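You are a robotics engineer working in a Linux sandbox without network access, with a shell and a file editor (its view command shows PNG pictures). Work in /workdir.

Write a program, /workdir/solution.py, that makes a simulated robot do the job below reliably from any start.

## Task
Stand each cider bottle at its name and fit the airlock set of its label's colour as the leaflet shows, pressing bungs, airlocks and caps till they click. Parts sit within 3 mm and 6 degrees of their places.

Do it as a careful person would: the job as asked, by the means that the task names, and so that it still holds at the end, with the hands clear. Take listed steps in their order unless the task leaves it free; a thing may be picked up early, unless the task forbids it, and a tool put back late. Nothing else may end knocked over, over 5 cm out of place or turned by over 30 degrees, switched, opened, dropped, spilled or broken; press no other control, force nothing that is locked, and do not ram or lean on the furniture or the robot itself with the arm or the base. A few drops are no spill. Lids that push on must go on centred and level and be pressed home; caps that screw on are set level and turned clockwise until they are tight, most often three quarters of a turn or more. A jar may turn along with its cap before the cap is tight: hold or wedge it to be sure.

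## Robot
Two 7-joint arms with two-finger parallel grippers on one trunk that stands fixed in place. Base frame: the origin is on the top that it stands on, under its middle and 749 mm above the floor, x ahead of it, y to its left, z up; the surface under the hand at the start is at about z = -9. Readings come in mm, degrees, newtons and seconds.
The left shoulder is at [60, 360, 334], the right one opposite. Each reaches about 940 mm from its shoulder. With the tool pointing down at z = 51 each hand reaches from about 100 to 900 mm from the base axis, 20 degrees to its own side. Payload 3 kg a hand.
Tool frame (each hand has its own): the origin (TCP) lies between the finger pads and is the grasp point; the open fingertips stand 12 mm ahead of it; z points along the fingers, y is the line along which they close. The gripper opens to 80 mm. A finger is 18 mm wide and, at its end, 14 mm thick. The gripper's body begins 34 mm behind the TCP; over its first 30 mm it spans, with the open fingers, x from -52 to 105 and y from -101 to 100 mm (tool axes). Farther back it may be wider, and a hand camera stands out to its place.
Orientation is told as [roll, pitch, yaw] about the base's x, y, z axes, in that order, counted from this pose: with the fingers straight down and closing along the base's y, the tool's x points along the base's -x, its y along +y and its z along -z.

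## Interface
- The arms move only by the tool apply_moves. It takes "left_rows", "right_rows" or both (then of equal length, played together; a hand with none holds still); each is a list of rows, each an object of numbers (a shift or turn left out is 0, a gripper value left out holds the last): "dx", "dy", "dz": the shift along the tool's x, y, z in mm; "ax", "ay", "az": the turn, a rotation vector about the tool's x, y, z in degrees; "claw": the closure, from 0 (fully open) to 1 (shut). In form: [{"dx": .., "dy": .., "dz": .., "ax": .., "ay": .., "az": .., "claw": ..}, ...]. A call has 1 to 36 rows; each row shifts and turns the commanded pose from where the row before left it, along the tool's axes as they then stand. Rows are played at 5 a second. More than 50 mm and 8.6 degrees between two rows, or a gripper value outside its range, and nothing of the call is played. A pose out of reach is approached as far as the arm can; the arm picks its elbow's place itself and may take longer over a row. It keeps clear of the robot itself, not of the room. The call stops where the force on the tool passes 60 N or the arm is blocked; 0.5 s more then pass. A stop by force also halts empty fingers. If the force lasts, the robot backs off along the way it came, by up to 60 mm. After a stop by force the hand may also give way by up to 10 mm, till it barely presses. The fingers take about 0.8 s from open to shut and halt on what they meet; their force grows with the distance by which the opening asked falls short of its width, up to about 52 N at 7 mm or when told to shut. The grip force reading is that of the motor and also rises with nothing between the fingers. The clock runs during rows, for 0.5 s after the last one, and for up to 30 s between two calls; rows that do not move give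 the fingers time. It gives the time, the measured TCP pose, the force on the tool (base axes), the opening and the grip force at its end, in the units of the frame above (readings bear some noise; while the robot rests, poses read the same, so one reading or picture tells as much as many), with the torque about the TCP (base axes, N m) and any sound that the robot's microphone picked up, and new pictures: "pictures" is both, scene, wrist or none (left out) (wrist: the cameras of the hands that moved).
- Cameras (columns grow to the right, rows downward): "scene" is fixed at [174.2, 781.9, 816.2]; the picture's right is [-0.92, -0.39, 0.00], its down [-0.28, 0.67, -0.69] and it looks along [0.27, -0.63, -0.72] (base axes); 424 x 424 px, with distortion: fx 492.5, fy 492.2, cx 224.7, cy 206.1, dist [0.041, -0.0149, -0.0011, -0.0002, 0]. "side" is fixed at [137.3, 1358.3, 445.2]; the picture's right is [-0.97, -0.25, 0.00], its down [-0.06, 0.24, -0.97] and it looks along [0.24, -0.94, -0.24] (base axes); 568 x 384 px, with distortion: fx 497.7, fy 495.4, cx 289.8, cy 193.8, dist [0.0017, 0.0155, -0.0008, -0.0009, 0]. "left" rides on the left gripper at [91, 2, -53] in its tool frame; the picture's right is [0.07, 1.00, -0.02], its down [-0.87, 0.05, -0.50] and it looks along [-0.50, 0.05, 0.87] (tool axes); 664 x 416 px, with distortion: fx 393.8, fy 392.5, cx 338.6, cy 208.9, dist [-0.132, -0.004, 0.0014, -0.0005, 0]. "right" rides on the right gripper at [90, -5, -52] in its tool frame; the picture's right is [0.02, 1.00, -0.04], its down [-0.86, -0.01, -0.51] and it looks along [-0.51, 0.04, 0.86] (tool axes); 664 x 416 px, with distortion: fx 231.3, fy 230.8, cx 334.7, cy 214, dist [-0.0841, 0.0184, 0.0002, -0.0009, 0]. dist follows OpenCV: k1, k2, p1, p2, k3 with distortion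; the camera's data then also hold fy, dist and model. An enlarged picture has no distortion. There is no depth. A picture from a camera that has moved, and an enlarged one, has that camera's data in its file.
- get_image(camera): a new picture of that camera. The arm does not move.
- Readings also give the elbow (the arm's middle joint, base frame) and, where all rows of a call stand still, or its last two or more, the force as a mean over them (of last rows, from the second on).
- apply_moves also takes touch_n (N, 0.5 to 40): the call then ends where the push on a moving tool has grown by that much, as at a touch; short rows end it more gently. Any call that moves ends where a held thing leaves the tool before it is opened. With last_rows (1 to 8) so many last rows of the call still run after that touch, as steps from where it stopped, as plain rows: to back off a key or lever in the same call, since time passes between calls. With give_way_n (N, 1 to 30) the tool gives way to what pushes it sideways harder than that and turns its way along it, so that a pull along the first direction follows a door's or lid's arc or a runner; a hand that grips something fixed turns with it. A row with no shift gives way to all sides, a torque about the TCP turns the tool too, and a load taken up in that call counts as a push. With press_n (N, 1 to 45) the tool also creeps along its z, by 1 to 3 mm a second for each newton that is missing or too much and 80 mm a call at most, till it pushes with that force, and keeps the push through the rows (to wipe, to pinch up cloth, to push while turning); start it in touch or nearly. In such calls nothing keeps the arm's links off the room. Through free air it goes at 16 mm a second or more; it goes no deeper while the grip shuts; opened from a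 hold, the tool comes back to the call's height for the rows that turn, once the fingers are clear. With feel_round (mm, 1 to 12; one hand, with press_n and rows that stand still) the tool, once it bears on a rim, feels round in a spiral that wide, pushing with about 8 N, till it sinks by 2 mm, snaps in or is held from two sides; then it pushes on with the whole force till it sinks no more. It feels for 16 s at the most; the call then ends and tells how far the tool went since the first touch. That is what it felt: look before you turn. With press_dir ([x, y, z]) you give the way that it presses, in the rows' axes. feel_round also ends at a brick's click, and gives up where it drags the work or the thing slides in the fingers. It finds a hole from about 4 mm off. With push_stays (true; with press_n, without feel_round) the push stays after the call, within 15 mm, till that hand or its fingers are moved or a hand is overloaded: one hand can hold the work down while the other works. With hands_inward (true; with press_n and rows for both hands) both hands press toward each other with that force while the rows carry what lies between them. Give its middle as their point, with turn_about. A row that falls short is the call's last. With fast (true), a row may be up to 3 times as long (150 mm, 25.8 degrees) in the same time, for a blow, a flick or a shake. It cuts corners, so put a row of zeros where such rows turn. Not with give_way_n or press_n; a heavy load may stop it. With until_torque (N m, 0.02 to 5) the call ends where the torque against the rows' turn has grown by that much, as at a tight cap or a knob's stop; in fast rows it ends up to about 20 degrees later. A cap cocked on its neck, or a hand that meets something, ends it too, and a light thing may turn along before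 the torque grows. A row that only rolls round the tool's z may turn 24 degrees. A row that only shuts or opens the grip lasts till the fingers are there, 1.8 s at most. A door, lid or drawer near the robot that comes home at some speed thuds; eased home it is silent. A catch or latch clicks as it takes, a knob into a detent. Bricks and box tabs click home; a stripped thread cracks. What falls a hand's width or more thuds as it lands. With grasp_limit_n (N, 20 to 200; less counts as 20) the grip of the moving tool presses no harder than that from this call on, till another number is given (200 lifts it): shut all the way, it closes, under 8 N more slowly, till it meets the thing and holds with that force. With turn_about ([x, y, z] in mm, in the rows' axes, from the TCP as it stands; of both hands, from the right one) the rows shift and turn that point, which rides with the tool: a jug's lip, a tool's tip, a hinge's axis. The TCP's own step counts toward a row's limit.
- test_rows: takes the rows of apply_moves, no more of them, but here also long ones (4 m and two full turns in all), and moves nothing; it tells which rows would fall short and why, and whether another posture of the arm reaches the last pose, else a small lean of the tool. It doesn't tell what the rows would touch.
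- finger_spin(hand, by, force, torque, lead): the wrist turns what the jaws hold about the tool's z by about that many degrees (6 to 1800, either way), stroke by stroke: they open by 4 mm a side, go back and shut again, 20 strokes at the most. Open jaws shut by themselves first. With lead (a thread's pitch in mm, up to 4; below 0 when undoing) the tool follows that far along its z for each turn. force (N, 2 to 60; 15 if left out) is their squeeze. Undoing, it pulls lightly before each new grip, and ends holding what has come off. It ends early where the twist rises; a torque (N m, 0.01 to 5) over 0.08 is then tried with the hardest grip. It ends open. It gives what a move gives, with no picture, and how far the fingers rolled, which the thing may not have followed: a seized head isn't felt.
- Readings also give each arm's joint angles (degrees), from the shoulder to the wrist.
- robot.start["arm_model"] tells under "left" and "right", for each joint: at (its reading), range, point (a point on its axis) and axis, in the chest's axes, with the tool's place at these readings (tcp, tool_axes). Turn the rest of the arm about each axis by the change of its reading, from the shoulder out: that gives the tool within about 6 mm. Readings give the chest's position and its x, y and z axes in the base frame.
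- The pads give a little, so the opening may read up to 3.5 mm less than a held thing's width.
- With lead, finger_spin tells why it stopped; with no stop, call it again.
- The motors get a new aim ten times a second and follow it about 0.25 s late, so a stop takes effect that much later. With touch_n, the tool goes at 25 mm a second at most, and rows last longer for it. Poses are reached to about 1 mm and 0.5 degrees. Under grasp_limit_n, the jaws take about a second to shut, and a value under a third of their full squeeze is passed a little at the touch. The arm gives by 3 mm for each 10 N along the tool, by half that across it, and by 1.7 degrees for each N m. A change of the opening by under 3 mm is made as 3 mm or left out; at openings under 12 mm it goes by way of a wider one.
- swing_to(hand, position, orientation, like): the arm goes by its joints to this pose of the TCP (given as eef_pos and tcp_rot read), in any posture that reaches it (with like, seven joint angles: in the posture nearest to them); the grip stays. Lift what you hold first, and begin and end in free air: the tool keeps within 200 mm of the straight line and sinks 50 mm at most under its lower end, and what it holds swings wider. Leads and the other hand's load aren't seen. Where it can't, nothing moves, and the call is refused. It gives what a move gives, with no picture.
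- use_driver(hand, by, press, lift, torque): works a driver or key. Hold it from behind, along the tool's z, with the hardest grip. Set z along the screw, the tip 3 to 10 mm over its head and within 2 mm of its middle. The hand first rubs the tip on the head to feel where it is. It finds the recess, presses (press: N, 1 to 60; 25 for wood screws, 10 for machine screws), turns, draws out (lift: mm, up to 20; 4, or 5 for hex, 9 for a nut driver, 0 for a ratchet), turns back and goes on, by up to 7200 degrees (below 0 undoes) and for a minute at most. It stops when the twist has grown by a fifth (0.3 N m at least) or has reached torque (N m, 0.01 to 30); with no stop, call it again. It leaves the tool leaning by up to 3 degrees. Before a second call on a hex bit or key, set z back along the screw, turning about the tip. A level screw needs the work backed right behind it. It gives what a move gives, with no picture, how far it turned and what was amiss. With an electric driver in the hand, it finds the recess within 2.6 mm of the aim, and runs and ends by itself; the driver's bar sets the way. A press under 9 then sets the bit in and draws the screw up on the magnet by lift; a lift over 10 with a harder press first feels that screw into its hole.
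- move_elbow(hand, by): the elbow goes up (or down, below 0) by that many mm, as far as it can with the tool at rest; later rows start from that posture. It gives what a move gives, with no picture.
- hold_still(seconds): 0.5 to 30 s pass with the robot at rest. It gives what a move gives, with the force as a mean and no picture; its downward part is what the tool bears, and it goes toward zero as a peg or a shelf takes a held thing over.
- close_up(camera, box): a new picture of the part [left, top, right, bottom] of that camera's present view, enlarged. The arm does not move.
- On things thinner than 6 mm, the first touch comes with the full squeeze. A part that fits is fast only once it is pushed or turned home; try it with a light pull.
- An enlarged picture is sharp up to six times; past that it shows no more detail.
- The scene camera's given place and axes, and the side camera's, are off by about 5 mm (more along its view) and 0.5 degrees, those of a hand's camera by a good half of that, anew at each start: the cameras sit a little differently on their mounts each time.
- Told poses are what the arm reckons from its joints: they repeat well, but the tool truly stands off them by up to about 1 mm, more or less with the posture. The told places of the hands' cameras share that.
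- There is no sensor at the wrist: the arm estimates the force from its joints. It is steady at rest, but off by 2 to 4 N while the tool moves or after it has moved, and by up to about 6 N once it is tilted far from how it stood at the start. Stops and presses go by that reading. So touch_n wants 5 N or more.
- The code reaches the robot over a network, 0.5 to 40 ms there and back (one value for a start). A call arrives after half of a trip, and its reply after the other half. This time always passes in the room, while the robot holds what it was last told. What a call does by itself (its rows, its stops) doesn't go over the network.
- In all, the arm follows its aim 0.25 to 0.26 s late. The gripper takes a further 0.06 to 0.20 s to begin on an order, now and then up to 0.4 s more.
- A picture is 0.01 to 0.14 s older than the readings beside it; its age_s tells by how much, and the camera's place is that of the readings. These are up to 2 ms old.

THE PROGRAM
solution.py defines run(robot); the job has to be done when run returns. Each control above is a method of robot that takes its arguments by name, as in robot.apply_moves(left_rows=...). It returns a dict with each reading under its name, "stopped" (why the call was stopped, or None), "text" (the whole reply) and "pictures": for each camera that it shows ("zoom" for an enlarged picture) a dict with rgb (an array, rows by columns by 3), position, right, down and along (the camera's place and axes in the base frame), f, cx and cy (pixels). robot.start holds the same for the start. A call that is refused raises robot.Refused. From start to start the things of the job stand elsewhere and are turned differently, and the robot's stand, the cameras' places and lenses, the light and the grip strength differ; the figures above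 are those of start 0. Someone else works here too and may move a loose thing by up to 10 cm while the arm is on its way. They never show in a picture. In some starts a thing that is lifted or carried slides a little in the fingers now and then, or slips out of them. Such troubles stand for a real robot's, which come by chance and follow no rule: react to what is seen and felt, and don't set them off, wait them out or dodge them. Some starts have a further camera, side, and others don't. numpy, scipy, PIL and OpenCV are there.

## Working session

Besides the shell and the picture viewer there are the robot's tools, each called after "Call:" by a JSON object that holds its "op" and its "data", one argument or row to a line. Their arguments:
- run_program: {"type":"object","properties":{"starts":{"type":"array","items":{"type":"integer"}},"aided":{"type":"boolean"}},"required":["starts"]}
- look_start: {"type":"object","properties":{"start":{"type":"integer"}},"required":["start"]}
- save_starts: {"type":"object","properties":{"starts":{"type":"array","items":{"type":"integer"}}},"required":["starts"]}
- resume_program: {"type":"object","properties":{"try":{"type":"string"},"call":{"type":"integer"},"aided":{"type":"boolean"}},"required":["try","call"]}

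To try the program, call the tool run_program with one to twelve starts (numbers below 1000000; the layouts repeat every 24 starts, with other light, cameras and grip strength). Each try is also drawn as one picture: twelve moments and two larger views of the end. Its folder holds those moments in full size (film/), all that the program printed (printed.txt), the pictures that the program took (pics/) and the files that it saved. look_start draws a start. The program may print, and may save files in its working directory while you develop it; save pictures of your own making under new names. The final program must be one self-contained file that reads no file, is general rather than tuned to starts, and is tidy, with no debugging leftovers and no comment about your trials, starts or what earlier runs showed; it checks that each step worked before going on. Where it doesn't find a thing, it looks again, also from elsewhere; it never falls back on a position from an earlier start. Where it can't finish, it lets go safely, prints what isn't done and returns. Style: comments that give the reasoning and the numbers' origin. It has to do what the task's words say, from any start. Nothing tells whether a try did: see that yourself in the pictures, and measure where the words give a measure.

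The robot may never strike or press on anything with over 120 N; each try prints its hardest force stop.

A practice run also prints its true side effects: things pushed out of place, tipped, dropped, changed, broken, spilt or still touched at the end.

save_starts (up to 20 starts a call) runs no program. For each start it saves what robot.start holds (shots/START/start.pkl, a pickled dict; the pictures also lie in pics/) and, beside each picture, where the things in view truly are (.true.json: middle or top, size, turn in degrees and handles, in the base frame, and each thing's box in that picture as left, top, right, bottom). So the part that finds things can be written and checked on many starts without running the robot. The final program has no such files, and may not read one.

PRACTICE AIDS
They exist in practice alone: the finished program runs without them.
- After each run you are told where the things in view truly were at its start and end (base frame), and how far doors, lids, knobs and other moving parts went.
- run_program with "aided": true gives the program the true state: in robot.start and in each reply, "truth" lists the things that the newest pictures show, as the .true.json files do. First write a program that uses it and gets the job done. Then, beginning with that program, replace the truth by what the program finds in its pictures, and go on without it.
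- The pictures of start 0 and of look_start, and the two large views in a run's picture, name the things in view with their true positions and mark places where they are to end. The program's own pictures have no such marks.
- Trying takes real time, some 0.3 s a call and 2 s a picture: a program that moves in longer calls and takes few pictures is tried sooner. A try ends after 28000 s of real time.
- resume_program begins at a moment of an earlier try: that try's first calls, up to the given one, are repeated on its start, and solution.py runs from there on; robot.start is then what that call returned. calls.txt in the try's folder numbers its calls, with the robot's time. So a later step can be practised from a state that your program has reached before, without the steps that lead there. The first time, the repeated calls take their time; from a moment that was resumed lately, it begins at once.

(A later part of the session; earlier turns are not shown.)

```bash
cd /workdir && cat src/35_things.py src/40_fit.py src/45_room.py
```

```text
# ---------------------------------------------------------------------------------------------
# The things of the job
# ---------------------------------------------------------------------------------------------

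# Sizes were measured in enlarged pictures and are those that go with a caddy 300 mm long. The whole
# kit is larger or smaller by one factor, which is found from the caddy.
# Outlines of the turned parts: (radius, height) from the foot's rim to the top's rim.
PROFILES = {
    "bottle": np.array([(27, 0), (30.5, 5), (30.9, 34), (30.9, 82), (30.5, 92), (29, 102), (25, 110), (16, 123),
                        (14.6, 129), (14.6, 143), (15.8, 144.5), (15.8, 149), (15, 150)]),
    "bung": np.array([(8.5, 0), (10.1, 9), (10.1, 13.99), (14, 14), (14, 25), (13, 26)]),
    "airlock": np.array([(3.3, 0), (4.4, 5), (4.4, 21.29), (12.9, 21.3), (16.5, 24.7), (16.5, 45.6), (16.5, 83.3)]),
    "bell": np.array([(10.5, 0), (11.4, 1), (11.4, 33), (10.4, 34)]),
    "cap": np.array([(19.8, 0), (19.8, 11), (18.8, 12)]),
}
PAINTED = {"bottle": 102, "airlock": 45.6}  # clear above this height
LABEL = (38, 84.5)  # the heights of its edges
BORDERS = {"bottle": LABEL, "airlock": (PAINTED["airlock"],)}  # heights at which the colour changes
SUNK = {"bottle": 24, "bung": 14, "airlock": 21.3, "bell": 49.5, "cap": 9}  # its foot under its support's top
COVERED = {**SUNK, "bell": 12, "cap": 0}  # how much of it cannot be seen then


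@dataclass(eq=False)
class Part:
    kind: str
    colour: str
    foot: np.ndarray  # the middle of its lower end
    axis: np.ndarray
    scale: float
    state: str = "missing"  # or loose, held, fitted
    home: bool = False  # it has clicked, or has been seen at its seat
    attempts: int = 0
    squash: tuple = (0.0, 0.0, 0.0)  # in a grip: along the jaws, by the share of its width that it has lost

    def __str__(self):
        return f"{self.colour} {self.kind}"

    @property
    def paint(self):
        return "cider" if self.kind == "bottle" else self.colour

    @property
    def length(self):
        return PROFILES[self.kind][-1, 1] * self.scale

    @property
    def radius(self):
        return PROFILES[self.kind][:, 0].max() * self.scale

    @property
    def middle(self):
        return self.foot + self.axis * self.length / 2

    @property
    def top(self):
        return self.foot + self.axis * self.length

    @property
    def core_height(self):
        """Of the middle of its coloured body, by which it is found."""
        return {"airlock": 33 * self.scale, "bottle": 55 * self.scale}.get(self.kind, self.length / 2)

    @property
    def core(self):
        return self.foot + self.axis * self.core_height

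    @property
    def lying(self):
        return abs(self.axis[2]) < 0.7

    @property
    def flipped(self):
        return replace(self, foot=self.top, axis=-self.axis)

    def radius_at(self, height):
        radii, heights = PROFILES[self.kind].T * self.scale
        return np.interp(height, heights, radii, left=0, right=0)

    def carried(self, place, axes):
        """The same part, so far told in a frame that has this place and these axes."""
        return replace(self, foot=place + axes @ self.foot, axis=axes @ self.axis, squash=axes @ self.squash)

    def turned(self, rotation, pivot):
        return self.carried(pivot - rotation @ pivot, rotation)

    def seen_from(self, place, axes):
        return self.carried(-axes.T @ place, axes.T)

    def solids(self):
        """A stack of cylinders that holds the part."""
        radii, heights = PROFILES[self.kind].T * self.scale
        steps = (0, *{"bottle": (6, 7), "bung": (2,), "airlock": (2,)}.get(self.kind, ()), len(radii) - 1)
        return [Cylinder(self.foot + self.axis * heights[a], self.axis, radii[a:b + 1].max(), heights[b] - heights[a])
                for a, b in zip(steps, steps[1:])]

    def spheres(self):
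        """Small spheres just under the part's surface."""
        heights = np.linspace(2, self.length - 2, int(self.length / 18) + 2)
        ring = circle(self.axis, 60)
        centres = self.foot + heights[:, None, None] * self.axis + (self.radius_at(heights) - 2)[:, None, None] * ring
        return centres.reshape(-1, 3), np.full(centres.size // 3, 3.0)

    def surroundings(self, margin):
        """Corners of a box round the part, to aim a close-up by."""
        signs = np.array([(x, y, z) for x in (-1, 1) for y in (-1, 1) for z in (-1, 1)])
        half = np.array([self.radius, self.radius, self.length / 2]) + margin
        return self.middle + (signs * half) @ frame_along(self.axis).T

    def take_along(self, other, points):
        """Where points of this part get to when it is moved to the other one's place."""
        rotation = Rotation.from_rotvec(np.cross(self.axis, other.axis)).as_matrix()
        return other.foot + (points - self.foot) @ rotation.T * other.scale / self.scale

    def outline(self, eye, painted=False):
        """Points on the part's silhouette as seen from the eye, and its outward normals there."""
        profile = PROFILES[self.kind]
        profile = (profile[profile[:, 1] <= PAINTED.get(self.kind, np.inf)] if painted else profile) * self.scale
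        frame = frame_along(self.axis)
        eye = (eye - self.foot) @ frame
        spacing = self.radius / 10
        sides = np.diff(np.vstack([(0, 0), profile, (0, profile[-1, 1])]), axis=0)
        normals = unit(sides[:, ::-1] * (1, -1))

        def revolve(radial, height, angle):
            return np.column_stack(np.broadcast_arrays(radial * np.cos(angle), radial * np.sin(angle), height))

        points, tangents, outward = [], [], []
        for i, (radius, height) in enumerate(profile):
            # A rim is on the silhouette where just one of its two faces looks at the eye.
            angle = np.linspace(0, 2 * np.pi, int(2 * np.pi * radius / spacing) + 1, endpoint=False)
            rim, below, above = (revolve(*v, angle) for v in ((radius, height), normals[i], normals[i + 1]))
            on = (np.sum(below * (eye - rim), -1) > 0) != (np.sum(above * (eye - rim), -1) > 0)
            on &= sides[i, 0] * sides[i + 1, 1] > sides[i, 1] * sides[i + 1, 0]
            points += [rim[on]]
            tangents += [revolve(1, 0, angle[on] + np.pi / 2)]
            outward += [(below + above)[on]]
            # A cone is on it along the two lines where the view grazes it.
            across, up = normals[i + 1]
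            cosine = (across * radius + up * (height - eye[2])) / max(across * np.hypot(*eye[:2]), 1e-9)
            count = int(np.linalg.norm(sides[i + 1]) / spacing)
            if abs(cosine) < 1 and count:
                line = profile[i] + (np.arange(count)[:, None] + 0.5) / count * sides[i + 1]
                for angle in np.arctan2(eye[1], eye[0]) + np.array([-1, 1]) * np.arccos(cosine):
                    points += [revolve(*line.T, angle)]
                    tangents += [revolve(*sides[i + 1], np.full(count, angle))]
                    outward += [revolve(across, up, np.full(count, angle))]
        points, tangents, outward = map(np.vstack, (points, tangents, outward))
        sight = unit(eye - points)
        normals = unit(np.cross(tangents, sight))
        normals *= np.sign(np.sum(normals * outward, -1))[:, None]
        # Keep those whose line of sight, moved out a little, misses the rest of the part.
        ray = (points + 0.5 * normals)[:, None] + np.linspace(-3, 3, 61)[:, None] * self.radius * sight[:, None]
        free = (np.hypot(ray[..., 0], ray[..., 1]) >= np.interp(ray[..., 2], *profile.T[::-1], left=0, right=0)).all(1)
        free &= (self.state != "fitted") | (points[:, 2] > COVERED[self.kind] * self.scale - 0.5)
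        points, normals = points[free], normals[free]
        for height in () if painted else BORDERS.get(self.kind, ()):
            angle = np.radians(np.arange(0, 360, 6))
            border = revolve(self.radius, height * self.scale, angle)
            facing = np.sum(revolve(1, 0, angle) * (eye - border), -1) > 0
            points = np.vstack([points, border[facing]])
            normals = np.vstack([normals, unit(np.cross(revolve(1, 0, angle + np.pi / 2), eye - border))[facing]])
        points = points @ frame.T
        return self.foot + points - np.outer(points @ self.squash, unit(self.squash)), normals @ frame.T


CADDY_SIZE = np.array([300.0, 100.0, 32.0])
RACK_SIZE = np.array([200.0, 60.0, 30.0])  # the wooden holder that airlocks may stand in
WELL_PITCH, WELL_RADIUS, RACK_PITCH = 100.0, 32.3, 66.0


@dataclass(eq=False)
class Block:
    """The caddy or the airlocks' rack."""
    size: np.ndarray
    top: np.ndarray  # the middle of its upper face
    yaw: float
    scale: float

    @property
    def axes(self):
        return turn(UP, self.yaw)

    def at(self, local):
        return self.top + np.asarray(local, float) @ self.axes.T * self.scale

    def solids(self):
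        return [Box(self.at((0, 0, -self.size[2] / 2)), self.axes, self.size * self.scale / 2)]

    def take_along(self, other, points):
        return other.at((points - self.top) @ self.axes / self.scale)

    def outline(self, eye):
        """Points and normals on the upper face's edges that stand against the table, and on the wells' rims."""
        points, normals = [np.zeros((0, 3))], [np.zeros((0, 3))]
        for normal in (X, -X, Y, -Y):
            middle, along = normal * self.size / 2, np.cross(UP, normal) * self.size / 2
            if (eye - self.at(middle)) @ self.axes @ normal < 0:
                line = middle + np.linspace(-0.92, 0.92, int(np.linalg.norm(along) / 2))[:, None] * along
                points += [line]
                normals += [np.tile(normal, (len(line), 1))]
        if self.size is CADDY_SIZE:
            ring = circle(UP, 8)
            points += [well * WELL_PITCH * X + WELL_RADIUS * ring for well in (-1, 0, 1)]
            normals += [ring] * 3
        points, normals = self.at(np.vstack(points)), np.vstack(normals) @ self.axes.T
        return points, unit(np.cross(np.cross(UP, normals), eye - points))


# ---------------------------------------------------------------------------------------------
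# Measuring: fitting outlines to the edges in pictures
# ---------------------------------------------------------------------------------------------

# Brightness counts for less than colour, since shadows and the table's grain change only the former.
EDGE_CHANNELS = np.array([(0.25, 0.25, 0.25), (1, -1, 0), (0.5, 0.5, -1)], np.float32)


def find_edges(picture, points, normals, reach):
    """Look up to reach mm across an outline for the picture's edge.

    Gives the outline's points that are in view, the edges' pixels, the outline's normals in the
    picture (scaled to mm per pixel) and how distinct each edge is, from 0 to 1.
    """
    pixels = picture.project(points)
    ahead = picture.project(points + 0.1 * np.cross(normals, unit(points - picture.position))) - pixels
    across = unit(ahead[:, ::-1] * (1, -1))
    density = np.abs(np.sum((picture.project(points + 0.1 * normals) - pixels) * across, -1)) / 0.1
    span = np.maximum(reach * density, 2.5)[:, None]
    seen = picture.shows(pixels + span * across) & picture.shows(pixels - span * across) & (picture.depth(points) > 20)
    points, pixels, across, density, span = points[seen], pixels[seen], across[seen], density[seen], span[seen]
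    if not seen.any():
        return points, pixels, across, density
    steps = np.linspace(-1.15, 1.15, 47)
    lines = pixels[:, None] + (span * steps)[..., None] * across[:, None]
    aside = (across[:, ::-1] * (1, -1) * np.maximum(0.2 * density, 0.7)[:, None])[:, None]
    values = np.mean([sample(picture.rgb, lines + k * aside) for k in (-2, -1, 0, 1, 2)], 0) @ EDGE_CHANNELS.T
    blur = max(0.7 / (0.05 * np.median(span)), 1.0)  # 0.7 pixels, in steps along the line
    slope = np.linalg.norm(ndimage.gaussian_filter1d(values, blur, axis=1, order=1, mode="nearest"), axis=-1) * blur
    peak = (slope[:, 1:-1] >= slope[:, :-2]) & (slope[:, 1:-1] >= slope[:, 2:])
    best = 1 + np.argmax(peak * np.sqrt(slope[:, 1:-1]) * np.exp(-0.6 * steps[1:-1] ** 2), 1)
    before, at, after = (slope[np.arange(len(best)), best + k] for k in (-1, 0, 1))
    offset = steps[best] + 0.05 * np.clip((after - before) / np.maximum(4 * at - 2 * before - 2 * after, 1e-6), -1, 1)
    distinct = peak.any(1) * at ** 2 / (at ** 2 + 3.0 ** 2)  # grain alone gives slopes of about 1
    return points, pixels + offset[:, None] * span * across, across / density[:, None], distinct


def fit_edges(scene, spread, reaches, start=None):
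    """Find the numbers for which outlines lie on the pictures' edges.

    scene(numbers) gives pairs of picture and thing; spread is how far from zero each number is
    expected to be. Gives the numbers and the share of the visible outlines that lies on edges.
    """
    spread = np.asarray(spread, float)
    numbers = np.zeros(len(spread)) if start is None else np.array(start, float)
    agreement = 0.0
    for reach in reaches:
        pairs = scene(numbers)
        edges = [find_edges(picture, *thing.outline(picture.position), reach) for picture, thing in pairs]

        def misses(values):
            return np.concatenate([np.sum((picture.project(old.take_along(new, points)) - pixels) * normals, -1)
                                   for (_, old), (picture, new), (points, pixels, normals, _)
                                   in zip(pairs, scene(values), edges)])

        miss = misses(numbers)
        if len(miss) < 12:
            return numbers, 0.0
        jacobian = np.column_stack([(misses(numbers + 0.01 * step) - miss) / 0.01 for step in np.diag(spread)])
        distinct = np.concatenate([edge[3] for edge in edges])
        pixel = np.concatenate([np.linalg.norm(edge[2], axis=1) for edge in edges])
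        tolerance = np.maximum(reach / 4, 0.5 * pixel)
        change = np.zeros(len(spread))
        for widening in (3, 2, 1.4, 1, 1):  # edges that belong to something else drop out step by step
            left = miss + jacobian @ change
            weight = distinct / (1 + (left / (widening * tolerance)) ** 2) ** 2 / (0.2 ** 2 + pixel ** 2)
            change = -np.linalg.solve(jacobian.T @ (weight[:, None] * jacobian) + np.eye(len(spread)),
                                      jacobian.T @ (weight * miss) + numbers / spread)
        numbers = numbers + change * spread
        agreement = np.mean((np.abs(miss + jacobian @ change) < np.maximum(0.3, pixel)) & (distinct > 0.2))
    return numbers, agreement


def calibrate(caddy, views):
    """Fit the caddy's place and size and both cameras' errors to views of it: (hand number, picture).

    The spreads are the stated errors of a hand's camera; each view may also be off by the
    few tenths of a millimetre by which the told pose changes with the posture.
    """
    def scene(numbers):
        block = replace(caddy, top=caddy.top + numbers[:3], yaw=caddy.yaw + numbers[3], scale=caddy.scale + numbers[4])
        cameras, shifts = numbers[5:17].reshape(2, 6), numbers[17:].reshape(-1, 3)
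        return [(picture.corrected(cameras[hand]).carried(shift, np.eye(3)), block)
                for (hand, picture), shift in zip(views, shifts)]

    spread = [20, 20, 10, 5, 0.05] + 2 * [3, 3, 4, 0.3, 0.3, 0.3] + 3 * len(views) * [0.15]
    numbers, agreement = fit_edges(scene, spread, (12, 8, 5, 3, 2, 1.5))
    return scene(numbers)[0][1], numbers[5:17].reshape(2, 6), agreement


def fit_block(block, pictures, reaches):
    """The block moved on the table to where the pictures show it, and how well they agree."""
    def scene(numbers):
        return [(picture, replace(block, top=block.top + numbers[:3], yaw=block.yaw + numbers[3]))
                for picture in pictures]

    numbers, agreement = fit_edges(scene, [reaches[0], reaches[0], 0.5, reaches[0] / 2], reaches)
    return scene(numbers)[0][1], agreement


def fit_part(part, pictures, shifts, turns):
    """The part moved to where the pictures show it, and how well they agree.

    shifts and turns (about its middle) are the ways in which it can be off, each as long as is likely.
    """
    def scene(numbers):
        shift, rotation = numbers[:len(shifts)] @ shifts, from_rotvec(numbers[len(shifts):-1] @ turns)
        grown = replace(part, scale=part.scale * (1 + 0.01 * numbers[-1]))
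        moved = grown.carried(part.middle + shift - rotation @ grown.middle, rotation)
        return [(picture, moved) for picture in pictures]

    # The size is left free by 1 %, or else blurred edges would be taken for a change of distance.
    numbers, agreement = fit_edges(scene, np.ones(len(shifts) + len(turns) + 1), (5, 3.5, 2.5, 1.5, 1))
    return scene(np.append(numbers[:-1], 0))[0][1], agreement



def best_fit(starts, pictures, shifts, turns):
    """The best of the fits from several poses. The first is the expected one, which the others must clearly beat."""
    fits = [fit_part(start, pictures, shifts, turns) for start in starts]
    best = max(fits, key=lambda fit: fit[1])
    return best if best[1] > fits[0][1] + 0.05 else fits[0]

# ---------------------------------------------------------------------------------------------
# The room: what the arms have to keep clear of
# ---------------------------------------------------------------------------------------------

WORKPLACE = np.array([(-60.0, -780), (860, 780)])  # the corners of what the hands can reach of the table


def depth_map(first, second):
    """Stereo from two pictures a sidestep apart: a rectified picture and its points (NaN if unmatched)."""
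    step = second.position - first.position
    down = unit(np.cross(first.axes[:, 2], step))
    axes = np.column_stack([unit(step), down, np.cross(unit(step), down)])
    # With a 50 mm step and this focal length, disparities of 8 to 120 pixels span 1500 to 100 mm.
    focal, least, count = 240, 8, 112
    columns, rows = np.meshgrid(np.arange(-300 - count, 300), np.arange(-300, 300))
    rays = np.stack([columns, rows, np.full(rows.shape, focal)], -1) @ axes.T
    images, valid = [], []
    for picture in (first, second):
        pixels = picture.project(picture.position + rays)
        shown = picture.shows(pixels).astype(np.uint8)
        images.append(sample(cv2.GaussianBlur(picture.rgb, (0, 0), 0.7), pixels) * shown[..., None])
        valid.append(cv2.erode(shown, np.ones((9, 9))) > 0)
    # The smoothness weights are those that OpenCV recommends for colour and a 5 pixel window.
    matcher = cv2.StereoSGBM_create(least, count, 5, P1=600, P2=2400, disp12MaxDiff=1, uniquenessRatio=15,
                                    speckleWindowSize=150, speckleRange=1, mode=cv2.STEREO_SGBM_MODE_HH)
    disparity = np.maximum(matcher.compute(*images) / 16, 1)
    partner = (np.arange(columns.shape[1]) - disparity).round().astype(int).clip(0)
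    matched = (disparity > least + 1) & valid[0] & np.take_along_axis(valid[1], partner, 1)
    points = first.position + rays * np.where(matched, np.linalg.norm(step) / disparity, np.nan)[..., None]
    centre = -np.array([columns[0, 0], rows[0, 0]])
    return Picture(images[0], first.position, axes, np.full(2, focal), centre, np.zeros(5)), points.astype(np.float32)


def agreed_points(maps):
    """The points of several depth maps, less those that more of the others see through than confirm."""
    points = np.vstack([cloud[::2, ::2].reshape(-1, 3) for _, cloud in maps])
    points = points[(points > Room.LOW - 60 * UP).all(1) & (points < Room.HIGH).all(1)]
    votes = np.zeros(len(points))
    for picture, cloud in maps:
        pixels, depth = picture.project(points), picture.depth(points)
        seen = picture.shows(pixels) & (depth > 100)
        columns, rows = pixels[seen].round().astype(int).T
        beyond = picture.depth(cloud[rows, columns]) / depth[seen] - 1
        votes[seen] += 1.0 * (np.abs(beyond) < 0.04) - (beyond > 0.06)  # a pixel of disparity is 4 %
    return points[votes >= 1]


class Room:
    """The table's height, the job's things as solids, and everything else as a grid of distances."""

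    LOW, HIGH, CELL = np.array([-200.0, -1000, 0]), np.array([1100.0, 1000, 700]), 10.0

    def __init__(self):
        self.table = 5.0  # until it is measured: the stated -9, and the robot may stand 1 cm lower
        self.parts, self.caddy, self.rack = [], None, None
        self.stand = stand_solids()
        # Until it has been seen, nothing is trusted below the height at which the hands begin.
        self.unseen = [Box(np.array([750.0, 0, 0]), np.eye(3), np.array([400.0, 1000, 370])),
                       Box(np.array([0.0, 0, 0]), np.eye(3), np.array([400.0, 1000, 250]))]
        self.relief = self.tabletop = self.clutter = None

    @property
    def things(self):
        resting = [part for part in self.parts if part.state in ("loose", "fitted")]
        return resting + [block for block in (self.caddy, self.rack) if block]

    @property
    def held(self):
        return next((part for part in self.parts if part.state == "held"), None)

    def in_place_of(self, pose):
        """The parts that are thought to be where this one would be; places are good to 4 mm."""
        return [part for part in self.parts if part in self.things and gaps(part.solids(), *pose.spheres()).min() < -4]

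    def is_vacant(self, pose):
        """Whether a part can be there. A bottle that falls over shoves the small parts out of its way."""
        return all(pose.kind == "bottle" != part.kind and part.state == "loose" for part in self.in_place_of(pose))

    def on_rack(self, holes, depth=0.0):
        return [self.rack.at((hole * RACK_PITCH, 0, -depth)) for hole in holes if self.rack]

    def map_table(self, points):
        """The table's height, the mean height of the low things on it, and how far it extends."""
        self.table = np.median(points[np.abs(points[:, 2]) < 40, 2])
        points = points[points[:, 2] < 100]
        edges = [np.arange(low - 2.5, high + 5, 5) for low, high in WORKPLACE.T]
        counts = np.histogram2d(*points[:, :2].T, edges)[0]
        sums = np.histogram2d(*points[:, :2].T, edges, weights=points[:, 2] - self.table)[0]
        self.relief = sums / np.where(counts, counts, np.nan)
        bare = ndimage.uniform_filter(1.0 * (np.abs(self.relief) < 15), 7) > 0.4
        self.tabletop = ndimage.grey_closing(bare, 25)  # closes over things up to 125 mm wide

    def on_table(self, places):
        cells = np.moveaxis((places[..., :2] - WORKPLACE[0]) / 5, -1, 0)
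        return ndimage.map_coordinates(self.tabletop, cells, order=0)

    def map_clutter(self, points):
        """Take the points that belong to no known thing as the tops of obstacles."""
        known = self.stand + [solid for thing in self.things for solid in thing.solids()]
        points = points[points[:, 2] > self.table + 25]  # the table's own points scatter by up to 20 mm
        points = points[gaps(known, points, 0.0) > 25]
        edges = [np.arange(low, high + 1, self.CELL) for low, high in zip(self.LOW, self.HIGH)]
        patches, _ = ndimage.label(np.histogramdd(points, edges)[0] > 0, np.ones((3, 3, 3)))
        # Mismatches make small patches, or flat ones in the lowest 60 mm.
        real = (np.bincount(patches.ravel()) >= 40) & np.isin(np.arange(patches.max() + 1), patches[..., 6:])
        tops = real[patches] & (patches > 0)
        # What is 70 mm wide stands on the table. What is narrower, like a spout, may have room under it.
        wide = ndimage.maximum_filter(ndimage.minimum_filter(ndimage.grey_closing(tops.any(2), 3), 7), 13)
        columns = np.maximum.accumulate(tops[..., ::-1], axis=2)[..., ::-1]
        filled = np.where(wide[..., None], columns, ndimage.maximum_filter1d(tops, 3, origin=-1))
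        filled[0, 0, 0] = True  # distances need something to be measured from
        self.clutter = (ndimage.distance_transform_edt(~filled) * self.CELL).astype(np.float32)
        # The cameras see up to about 350 mm. What reaches that far ahead of the robot is a wall, and goes on.
        tall = points[(points[:, 2] > self.table + 330) & (points[:, 0] > 600), :2].astype(np.float32)
        self.unseen = []
        if len(tall) > 200:
            dx, dy, x, y = cv2.fitLine(tall, cv2.DIST_L1, 0, 0.01, 0.01).ravel()
            axes = np.column_stack([(dx, dy, 0), (-dy, dx, 0), UP])
            self.unseen = [Box(np.array([x, y, 0]), axes, np.array([2000.0, 35, 1500]))]

    def gaps(self, centres, radii, skip=()):
        solids = self.stand + self.unseen + [s for thing in self.things if thing not in skip for s in thing.solids()]
        gap = gaps(solids, centres, radii)
        if self.clutter is not None:
            cells = np.moveaxis((centres - self.LOW) / self.CELL - 0.5, -1, 0)
            gap = np.minimum(gap, ndimage.map_coordinates(self.clutter, cells, order=1, mode="nearest") - radii)
        return gap
```

```bash
cd /workdir && cat src/50_find.py src/60_hand.py
```

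```text
# ---------------------------------------------------------------------------------------------
# Finding things
# ---------------------------------------------------------------------------------------------

COLOURS = ("green", "yellow", "red")
# How parts can rest on the table, first as they are laid out; a bung on its side leans on flange and foot.
RESTING_TILTS = {"bottle": (0, 90), "bung": (0, 69, 180), "airlock": (90,), "bell": (0, 90), "cap": (0,)}


def tint(rgb, paint):
    """How much pixels are of the paint: a part's own come out about 1 higher than the grey table's."""
    r, g, b = np.moveaxis(rgb.astype(np.float32), -1, 0)
    if paint == "white":
        return np.log(np.minimum(np.minimum(r, g), b) + 10) / np.log(1.5)
    if paint == "red":
        lead = (r - np.maximum(g, b)) / 0.35
    elif paint == "green":
        lead = (g - np.maximum(r, b)) / 0.2
    elif paint == "yellow":
        lead = (np.minimum(r, g) - np.abs(r - g) / 2 - b) / 0.3
    else:  # any cider or label
        lead = (np.maximum(r, g) - b) / 0.2
    return np.clip(lead / (np.maximum(r, g) + 20) - 0.15, 0, 2 if paint == "yellow" else 1)  # the rack is half yellow


def contrast(part, pictures, shifts=np.zeros((1, 3)), blur=1.5):
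    """For each shift of the part, how much more of its colour lies just inside its outline than outside."""
    total, weight = np.zeros(len(shifts)), np.full(len(shifts), 0.01)
    for picture in pictures:
        depth = picture.depth(part.middle)
        if depth > 30 and picture.shows(picture.project(part.surroundings(0))).any():
            points, normals = (array[::2] for array in part.outline(picture.position, painted=True))
            step = max(blur, part.radius / 8, 1.3 * depth / picture.focal[0])
            inner, outer = (picture.project(points + shifts[:, None] + k * step * normals) for k in (-1, 1))
            seen = picture.shows(outer) / step / len(points)
            rise = tint(sample(picture.rgb, inner), part.paint) - tint(sample(picture.rgb, outer), part.paint)
            total += np.sum(rise.clip(-1, 1) * seen, 1)
            weight += np.sum(seen, 1)
    return total / weight


def overlay(pictures, grid, measure):
    """A map of measure(colours, picture) over a level grid: the mean of the pictures, steep views counting most."""
    total, weight = np.zeros((2,) + grid.shape[:2])
    for picture in pictures:
        pixels = picture.project(grid)
        seen = picture.shows(pixels) * (picture.depth(grid) > 30) * unit(picture.position - grid)[..., 2] ** 6
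        total += measure(sample(picture.rgb, pixels), picture.rgb[::4, ::4]) * seen
        weight += seen
    return total / (weight + 0.01)


def colour_spots(room, pictures, paint, corners):
    """The places on the table where the pictures show a spot of the paint; best first."""
    def spotted(colours, whole):
        # The top hat drops what is wider than a part: grass, the watering can, the leaflet.
        return ndimage.white_tophat(np.maximum(tint(colours, paint), np.median(tint(whole, paint))), width // 4)

    height, width = (70, 90) if paint == "cider" else (22, 50)
    grid = level_grid(corners, 4, room.table + height)
    spots = ndimage.gaussian_filter(overlay(pictures, grid, spotted), width / 36)
    peaks = (spots == ndimage.maximum_filter(spots, 9)) & (spots > 0.1) & room.on_table(grid)
    places = grid[peaks][np.argsort(-spots[peaks])]
    return places[gaps(room.stand, places, 0.0) > 0] - height * UP


def resting_poses(part, spot, tilts, headings=18):
    """The part resting at these tilts, with its core over a spot of a level surface."""
    radii, heights = PROFILES[part.kind].T * part.scale
    for leaning in turn(Y, np.array(tilts, float)) @ UP:
        lowest = np.min((heights - part.core_height) * leaning[2] - radii * leaning[0])
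        for axis in turn(UP, np.linspace(0, 360, max(round(headings * leaning[0]), 1), endpoint=False)) @ leaning:
            yield replace(part, axis=axis, foot=spot - lowest * UP - axis * part.core_height)


def best_shift(pose, pictures, reach, rises=(0.0,)):
    """The pose shifted level by up to reach mm, and by one of the rises, for the best contrast: (contrast, pose)."""
    shifts = np.vstack([level_grid([(-reach, -reach), (reach, reach)], reach / 3, z).reshape(-1, 3) for z in rises])
    scores = contrast(pose, pictures, shifts, blur=max(1.5, reach / 4))
    return scores.max(), replace(pose, foot=pose.foot + shifts[scores.argmax()])


def ranked(matches):
    return sorted(matches, key=lambda match: -match[0])


def best_match(poses, pictures, reach):
    """Of these poses, each moved a little on the table, the one with the best contrast: (contrast, pose)."""
    rough = ranked(best_shift(pose, pictures, reach) for pose in poses)[:3]
    return ranked(best_shift(pose.turned(turn(UP, angle), pose.core), pictures, reach / 4) for _, pose in rough
                  for angle in ((-7.0, 0.0, 7.0) if pose.lying else (0.0,)))[0]


def nearest_views(pictures, spot, count=6):
    seen = [picture for picture in pictures if picture.depth(spot) > 30 and picture.shows(picture.project(spot))]
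    return sorted(seen, key=lambda picture: np.linalg.norm(picture.position - spot) ** 2 / picture.focal[0])[:count]


def likely_poses(room, pictures, part, corners, tilts):
    """For each spot of the part's colour, the resting pose that suits the pictures best: (contrast, pose)."""
    # Many things are white or brown like cider, few have the plastic's colours.
    spots = colour_spots(room, pictures, part.paint, corners)[:8 if part.paint in COLOURS else 30]
    trials = [list(resting_poses(part, spot, tilts)) for spot in spots]
    if part.kind == "airlock":  # one that stands in the rack shows little colour from above
        trials += [[replace(part, foot=foot, axis=UP)] for foot in room.on_rack((-1, 0, 1), SUNK["airlock"])]
    for poses in trials:
        score, pose = best_match(poses, nearest_views(pictures, poses[0].core), max(12, 0.8 * part.radius))
        if part.kind != "bottle" or label_colour(pose, pictures) == part.colour:
            yield score, pose


def find_parts(room, pictures, wanted):
    """Move the wanted parts to where the pictures show them as they are laid out; gives their contrasts."""
    matches = [match for part in {str(part): part for part in wanted}.values()
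               for match in likely_poses(room, pictures, part, WORKPLACE, RESTING_TILTS[part.kind][:1])]
    found = {}
    for score, pose in ranked(matches):
        alike = [part for part in wanted if part.state == "missing" and str(part) == str(pose)]
        if alike and score > 0.15 and room.is_vacant(pose):  # the bare table gives up to 0.15
            alike[0].foot, alike[0].axis, alike[0].state = pose.foot, pose.axis, "loose"
            found[alike[0]] = score
    return found


def any_pose(part, pictures):
    """How a part rests, even aslant on another thing, from close-ups all round it: (agreement, pose)."""
    reach = max(12, 0.7 * part.radius)
    poses = [replace(pose, foot=pose.foot + part.core - pose.core)
             for pose in resting_poses(part, part.core, range(0, 181, 18), 20)]
    rough = ranked(best_shift(pose, pictures, reach, np.arange(-12, 37, 6)) for pose in poses)[:24]
    fine = ranked(best_shift(pose, pictures, reach / 4, (-3, -1.5, 0, 1.5, 3)) for _, pose in rough)[:12]
    fits = [fit_part(pose, pictures, 3 * np.eye(3), 10 * frame_along(pose.axis).T[:2]) for _, pose in fine + [(0, part)]]
    pose, agreement = max(fits, key=lambda fit: fit[1])
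    if abs(pose.axis[2]) > 0.997:  # within the 4 degrees to which a tilt is measured
        pose = pose.turned(shortest_turn(pose.axis, UP * np.sign(pose.axis[2])), pose.middle)
    if part.kind in ("bell", "cap"):  # their outlines are the same both ways up
        pose = min(pose, pose.flipped, key=lambda pose: hollowness(pose, pictures))
    return agreement, pose


def hollowness(part, pictures):
    """How unevenly the part's top is lit. An open end gives about 0.2, an unseen one counts as 0.08."""
    rings = np.multiply.outer((0.3, 0.5, 0.65, 0.8), circle(part.axis, 10))
    total, weight = 0.08 * 0.01, 0.01
    for picture in pictures:
        pixels = picture.project(part.top + part.radius * rings)
        facing = max(unit(picture.position - part.top) @ part.axis - 0.15, 0) * picture.shows(pixels).all()
        light = np.log(sample(picture.rgb, pixels).mean(-1) + 10)
        total += facing * np.mean(np.abs(light - np.median(light)))
        weight += facing
    return total / weight


def label_colour(bottle, pictures):
    normals = circle(bottle.axis, 10)
    heights = np.linspace(*LABEL, 10)[1:-1] * bottle.scale
    points = bottle.foot + heights[:, None, None] * bottle.axis + bottle.radius * normals
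    totals = np.zeros(len(COLOURS))
    for picture in pictures:
        pixels = picture.project(points)
        facing = np.sum(unit(picture.position - points) * normals, -1).clip(0) ** 2
        facing *= picture.shows(pixels) * (picture.depth(points) > 30)
        totals += [np.sum(tint(sample(picture.rgb, pixels), colour) * facing) for colour in COLOURS]
    return COLOURS[totals.argmax()]


def find_block(room, pictures, size, scale):
    """Find the caddy or the rack as a patch of its size, raised and unlike the table; then fit it to the pictures."""
    def brown_or_dark(colours, whole):
        darker = np.median(tint(whole, "white")) - tint(colours, "white") - 1  # shadows take up to a third of the light
        return np.maximum(tint(colours, "cider"), darker).clip(0, 1)

    grid = level_grid(WORKPLACE, 5, room.table + size[2] * scale)
    raised = np.nan_to_num(2.2 - np.abs(room.relief - size[2]) / 10).clip(0, 1)
    likely = 0.75 * (raised + overlay(pictures, grid, brown_or_dark) * room.on_table(grid)) - 0.5
    likely[gaps(room.stand + (room.caddy.solids() if room.caddy else []), grid - 15 * UP, 0.0) < 5] = -0.5
    yaws = np.arange(0, 180, 4.0)
    around = level_grid([(-180, -180), (180, 180)], 5)
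    outsides = [Box(np.zeros(3), turn(UP, yaw), size * scale / 2).distance(around) for yaw in yaws]
    scores = np.array([cv2.filter2D(likely, -1, (out < 0) - 0.5 * ((out > 5) & (out < 20))) for out in outsides])
    fits = []
    while len(fits) < 24 and not any(agreement > 0.7 for _, agreement in fits):  # other things give up to 0.4
        yaw, *cell = np.unravel_index(scores.argmax(), scores.shape)
        block = Block(size, grid[tuple(cell)], yaws[yaw], scale)
        views = nearest_views(pictures, block.top, 10)
        # The patch's ends are ragged, so the fit begins from several places along it.
        fits += [fit_block(replace(block, top=block.at(shift * X)), views, (14, 10, 6, 4, 3)) for shift in (0, -18, 18)]
        alike = np.abs((yaws - block.yaw + 90) % 180 - 90) < 15
        scores[alike[:, None, None] & (np.linalg.norm(grid - block.top, axis=-1) < 40)] = -np.inf
    return max(fits, key=lambda fit: fit[1])

# ---------------------------------------------------------------------------------------------
# Moving a hand
# ---------------------------------------------------------------------------------------------

ROW_KEYS = ("dx", "dy", "dz", "ax", "ay", "az")


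class Hand:
    """One hand with its arm and camera: readings, clearances, and moves that keep clear."""

    def __init__(self, name, robot, room):
        self.name, self.robot, self.room = name, robot, room
        self.arm = Arm(robot.start["arm_model"][name], np.array(robot.start["chest position"]))
        self.side = np.sign(self.arm.points[0, 1])
        self.other = None
        self.load = None  # the part in the fingers, in the tool's frame
        self.heard = ""
        self.letdowns = []  # tool poses from which something did not work
        self.random = np.random.default_rng(0)
        self.read(robot.start)
        self.came_from = self.posture
        self.told_camera = Picture.of(robot.start["pictures"][name]).carried(-self.axes.T @ self.place, self.axes.T)
        self.camera_error = np.zeros(6)
        # It waits high up on its own side, out of the other arm's way and view.
        outward = turn(UP, 60 * self.side)
        place, axes = self.arm.points[0] + outward @ (420, 0, 130), outward @ FINGERS_DOWN
        postures = self.arm.solve(place[None], axes[None])[1]
        self.parked = postures[self.arm.awkwardness(postures).argmin()]

    def read(self, reply):
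        self.place = np.array(reply[self.name + "_eef_pos"], float)
        self.axes = Rotation.from_euler("xyz", reply[self.name + "_tcp_rot"], degrees=True).as_matrix() @ FINGERS_DOWN
        self.posture = np.array(reply[self.name + "_joint angles"], float)
        self.force = np.array(reply[self.name + "_force"], float)
        self.opening = reply[self.name + "_width"]

    def call(self, control, **arguments):
        reply = getattr(self.robot, control)(**arguments)
        if self.name + "_eef_pos" in reply:
            self.read(reply)
            self.other.read(reply)
        self.heard += str(reply.get("heard") or "")
        if self.load and self.opening < grip_width(self.load) / 2:
            part = self.room.held
            part.foot, part.state, self.load = self.loads[0].foot, "missing", None
            raise Trouble(f"the {part} is not in the fingers")
        return reply

    @property
    def loads(self):
        """The part in the fingers, if any, in the base frame."""
        return [self.load.carried(self.place, self.axes)] if self.load else []

    # ----- seeing

    @property
    def camera(self):
        """The calibrated camera in the tool's frame."""
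        return self.told_camera.corrected(self.camera_error)

    def body(self, posture=None):
        """Centres and radii of the spheres of hand and arm, as they stand or in the given posture."""
        (place,), (axes,), (links,) = self.arm.forward(np.array([self.posture if posture is None else posture]))
        centres, radii = hand_spheres(self.opening)
        return np.vstack([place + centres @ axes.T, links]), np.concatenate([radii, self.arm.radii])

    def look(self, points=None):
        """A picture from this hand's camera: whole, or enlarged round the given points."""
        if points is None:
            data = self.call("get_image", camera=self.name)["pictures"][self.name]
        else:
            camera = self.camera.carried(self.place, self.axes)
            pixels = camera.project(points)
            low, high = np.maximum(pixels.min(0), 0), np.minimum(pixels.max(0), camera.size)
            if (high - low < 8).any():
                raise Trouble("the place is out of the camera's view")
            half = np.maximum(high - low, camera.size / 6) / 2  # sharp up to six times
            middle = np.clip((low + high) / 2, half, camera.size - half)
            box = [int(v) for v in np.concatenate([middle - half, middle + half]).round()]
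            data = self.call("close_up", camera=self.name, box=box)["pictures"]["zoom"]
        picture = Picture.of(data).corrected(self.camera_error)
        picture.hidden = picture.cover(*self.body()) | picture.cover(*self.other.body())
        return picture

    def viewpoints(self, target, eyes, rolls):
        """Tool poses that aim the camera at the target from each eye, at each roll about its axis."""
        frames = np.array([frame_along(unit(target - eye)) for eye in eyes])
        axes = (frames[:, None] @ turn(UP, np.asarray(rolls, float)) @ self.camera.axes.T).reshape(-1, 3, 3)
        return np.repeat(eyes, len(rolls), 0) - axes @ self.camera.position, axes

    # ----- clearances

    def spheres(self, places, axes):
        """For each tool pose, the centres of the spheres of hand and load; and their radii."""
        centres, radii = hand_spheres(self.opening)
        if self.load:
            centres, radii = (np.concatenate(pair) for pair in zip((centres, radii), self.load.spheres()))
        return places[:, None] + centres @ inverse(axes), radii

    def arm_gaps(self, postures, other_posture=None):
        """For each posture, the links' distance from the room and the whole arm's from the robot."""
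        places, axes, links = self.arm.forward(postures)
        moving = self.arm.carriers >= 2
        gap = self.room.gaps(links[:, moving], self.arm.radii[moving]).min(1)
        gap = np.minimum(gap, (links[..., 2] - self.arm.radii).min(1) - self.room.table)
        centres, radii = HAND_BODY[26:, :3], HAND_BODY[26:, 3] + 8
        centres, radii = np.vstack([centres, [(0, -35, -15), (0, 35, -15)]]), np.append(radii, (38, 38))
        hand = places[:, None] + centres @ inverse(axes)
        whole, radii = np.concatenate([links, hand], 1), np.append(self.arm.radii, radii)
        upper, lower = slice(0, 5), slice(12, None)  # shoulder and upper arm; wrist and hand
        to_own = np.linalg.norm(whole[:, lower, None] - whole[:, None, upper], axis=-1)
        gap = np.minimum(gap, (to_own - radii[lower, None] - radii[upper]).min((1, 2)))
        others, other_radii = self.other.body(other_posture)
        to_other = (cdist(whole.reshape(-1, 3), others[46:]) - other_radii[46:] - 25).min(1).reshape(whole.shape[:2])
        return np.minimum(gap, (to_other - radii).min(1))

    def travel_gaps(self, postures):
        """For each posture, the least distance of arm, hand and load from anything."""
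        places, axes, _ = self.arm.forward(postures)
        spheres, radii = self.spheres(places, axes)
        gap = np.minimum(self.room.gaps(spheres, radii), spheres[..., 2] - radii - self.room.table).min(1)
        if self.load and self.load.kind == "bottle":  # it is open: never tip it much further than it is
            gap[angle_between(axes @ self.load.axis, UP) > 14 + angle_between(self.loads[0].axis, UP)] = -FAR
        return np.minimum(gap, self.arm_gaps(postures))

    def reach(self, places, axes):
        """For each tool pose, the easiest clear posture and its cost (infinite where there is none)."""
        best, costs = np.tile(self.posture, (len(places), 1)), np.full(len(places), np.inf)
        pose, postures = self.arm.solve(places, axes)
        cost = self.arm.awkwardness(postures)
        # Clearances are the slow part: find them only for every third of each pose's easiest postures.
        order = np.lexsort((cost, pose))
        rank = np.arange(len(order)) - np.searchsorted(pose[order], pose[order])
        order = order[(rank % 3 == 0) & (rank < 15)]
        if len(order):
            pose, postures, gap = pose[order], postures[order], self.arm_gaps(postures[order], self.other.parked)
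            cost = np.where(gap > 10, cost[order] + 2 * np.exp((10 - gap.clip(10)) / 8), np.inf)
            order = np.argsort(-cost)
            best[pose[order]], costs[pose[order]] = postures[order], cost[order]
        return best, costs

    # ----- long moves, by the joints

    def route(self, goal):
        """Postures that lead to the goal on straight lines in the joints, clear of everything."""
        start = self.posture
        ends = np.array([start, goal])
        end_gaps = self.travel_gaps(ends)
        if end_gaps[1] < -5:
            raise Trouble("there is no room where the arm is to go")

        def passable(a, b, margin):
            steps = int(np.abs((b - a) * (1, 1, 1, 1, 0.5, 0.5, 0.3)).sum() / 2.5) + 3
            line = np.linspace(a, b, steps)
            # The margin all the way or, near an end that has less room, that and more with every degree.
            margins = np.minimum(margin, (end_gaps - 2.5 + 0.15 * cdist(line, ends)).min(1))
            return all((self.travel_gaps(line[some]) >= margins[some]).all()
                       for some in (slice(steps // 2 % 6, None, 6), slice(None)))

        def length(*postures):
            return np.linalg.norm(np.diff(postures, axis=0), axis=1).sum()

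        if passable(start, goal, 20):
            return [goal]
        from_start, to_goal = [], []
        for spread, margin in ((0, 20), (12, 20), (25, 20), (45, 20), (0, 9), (25, 9), (45, 9)):
            # Ways lead over things: try raised points of the direct line, then ever wilder ones.
            vias = start + self.random.uniform(-0.1, 1.1, (60, 1)).clip(0, 1) * (goal - start)
            vias += self.random.normal(0, spread, vias.shape)
            places, axes, _ = self.arm.forward(vias)
            places[:, 2] += self.random.uniform(30, 280, len(vias))
            if self.load and self.load.kind == "bottle":
                axes = shortest_turn(axes @ self.load.axis, UP) @ axes
            vias = self.arm.follow(vias, places, axes, rounds=6)
            vias = vias[self.arm.allowed(vias, 5) & (vias[:, 3] > 45) & (self.travel_gaps(vias) > 20)]
            for via in sorted(vias, key=lambda via: length(start, via, goal))[:25]:
                first, second = passable(start, via, margin), passable(via, goal, margin)
                if first and second:
                    return [via, goal]
                from_start += [via] * first
                to_goal += [via] * second
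            pairs = sorted(((a, b) for a in from_start for b in to_goal), key=lambda ab: length(start, *ab, goal))
            for a, b in pairs[:40]:
                if passable(a, b, margin):
                    return [a, b, goal]
        if passable(start, self.came_from, 3):  # out of a tight spot by the way that led into it
            for rest in [[goal]] + [[via, goal] for via in to_goal[:40]]:
                if passable(self.came_from, rest[0], 9):
                    return [self.came_from] + rest
        raise Trouble("there is no clear way for the arm")

    def swing(self, goal):
        for posture in self.route(goal):
            self.came_from = self.posture
            line = np.linspace(self.posture, posture, 80)
            places, axes, _ = self.arm.forward(line)
            spheres, radii = self.spheres(places, axes)
            steps = np.linalg.norm(np.diff(spheres, axis=0), axis=-1).max(1)
            room = np.minimum(self.room.gaps(spheres, radii + 80) + 80, spheres[..., 2] - radii - self.room.table).min(1)
            at = 0
            while at < len(steps):
                # swing_to does not keep to a given line, so no leg is much longer than the room round it is wide.
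                longest = np.maximum(2.5 * np.minimum.accumulate(room[at:])[1:], 70)
                at += max(np.sum(np.cumsum(steps[at:]) < longest), 1)
                if not self.swing_to(line[at], places[at], axes[at]):  # it refuses some poses near the robot
                    self.move(places[at], axes[at])
                if np.linalg.norm(self.place - places[at]) > 8:
                    raise Trouble("the arm did not get where it was sent")

    def swing_to(self, posture, place, axes):
        orientation = Rotation.from_matrix(axes @ FINGERS_DOWN).as_euler("xyz", degrees=True)
        try:
            self.call("swing_to", hand=self.name, position=place.tolist(), orientation=orientation.tolist(),
                      like=posture.tolist())
        except self.robot.Refused:
            return False
        return True

    def go(self, places, axes, extra=0.0):
        """Swing to the best of these tool poses that is clear and within reach; give its number."""
        postures, costs = self.reach(places, axes)
        costs = costs + extra + np.abs(postures - self.posture).max(1) / 200
        for i in np.argsort(costs)[:np.isfinite(costs).sum()]:
            if self.travel_gaps(postures[i][None])[0] > 15:
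                self.swing(postures[i])
                return i
        raise Trouble("no such pose is clear and within reach")

    @property
    def is_parked(self):
        return np.abs(self.posture - self.parked).max() < 10

    def park(self):
        if not self.is_parked:
            self.swing(self.parked)

    # ----- short moves, by rows

    def rows_to(self, place, axes, step):
        rotation = to_rotvec(self.axes.T @ axes)
        count = int(min(34, max(np.linalg.norm(place - self.place) / step, np.linalg.norm(rotation) / 8) + 1))
        frames = self.axes @ from_rotvec(np.arange(count)[:, None] * rotation / count)
        shifts = inverse(frames) @ (place - self.place) / count
        return [dict(zip(ROW_KEYS, np.append(shift, rotation / count).tolist())) for shift in shifts]

    def play(self, rows, **options):
        return self.call("apply_moves", **{self.name + "_rows": rows}, **options)

    def move(self, place, axes=None, step=20.0, **options):
        """A straight move of the TCP; gives the reason if it was stopped."""
        return self.play(self.rows_to(place, self.axes if axes is None else axes, step), **options)["stopped"]

    def rise(self, by):
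        """Straight up. After a push the commanded pose lies deeper than the hand, which takes a second move."""
        goal = self.place + by * UP
        for _ in range(2):
            if goal[2] - self.place[2] > 3:
                self.move(goal, step=12)

    def press(self):
        """From a touch, push down in steps until something clicks, then ease off; gives whether it clicked.

        The arm gives, so 3 mm add some 6 N. Push fits take up to 42 N, and the reading may be 6 N off.
        """
        touched, unloaded = self.place[2], self.force
        for _ in range(16):
            if "snap" in self.heard or self.force[2] > 50 or self.place[2] < touched - 8:
                break
            aside = 0.1 * (self.force - unloaded) * (1, 1, 0)  # a slanted hand drifts under load: yield to that
            self.move(self.place + aside - (3 if self.force[2] < 30 else 2) * UP, step=5)
        for _ in range(8):
            if self.force[2] > 10:
                self.move(self.place + 0.3 * (self.force[2] - 4) * UP, step=5)
        return "snap" in self.heard

    def rest(self):
        """Let the arm settle: a picture is up to 0.14 s older than the pose that comes with it."""
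        self.call("hold_still", seconds=0.5)

    def open(self, width):
        self.play([{"claw": float(np.clip(1 - width / FULL_OPENING, 0, 1))}])
```

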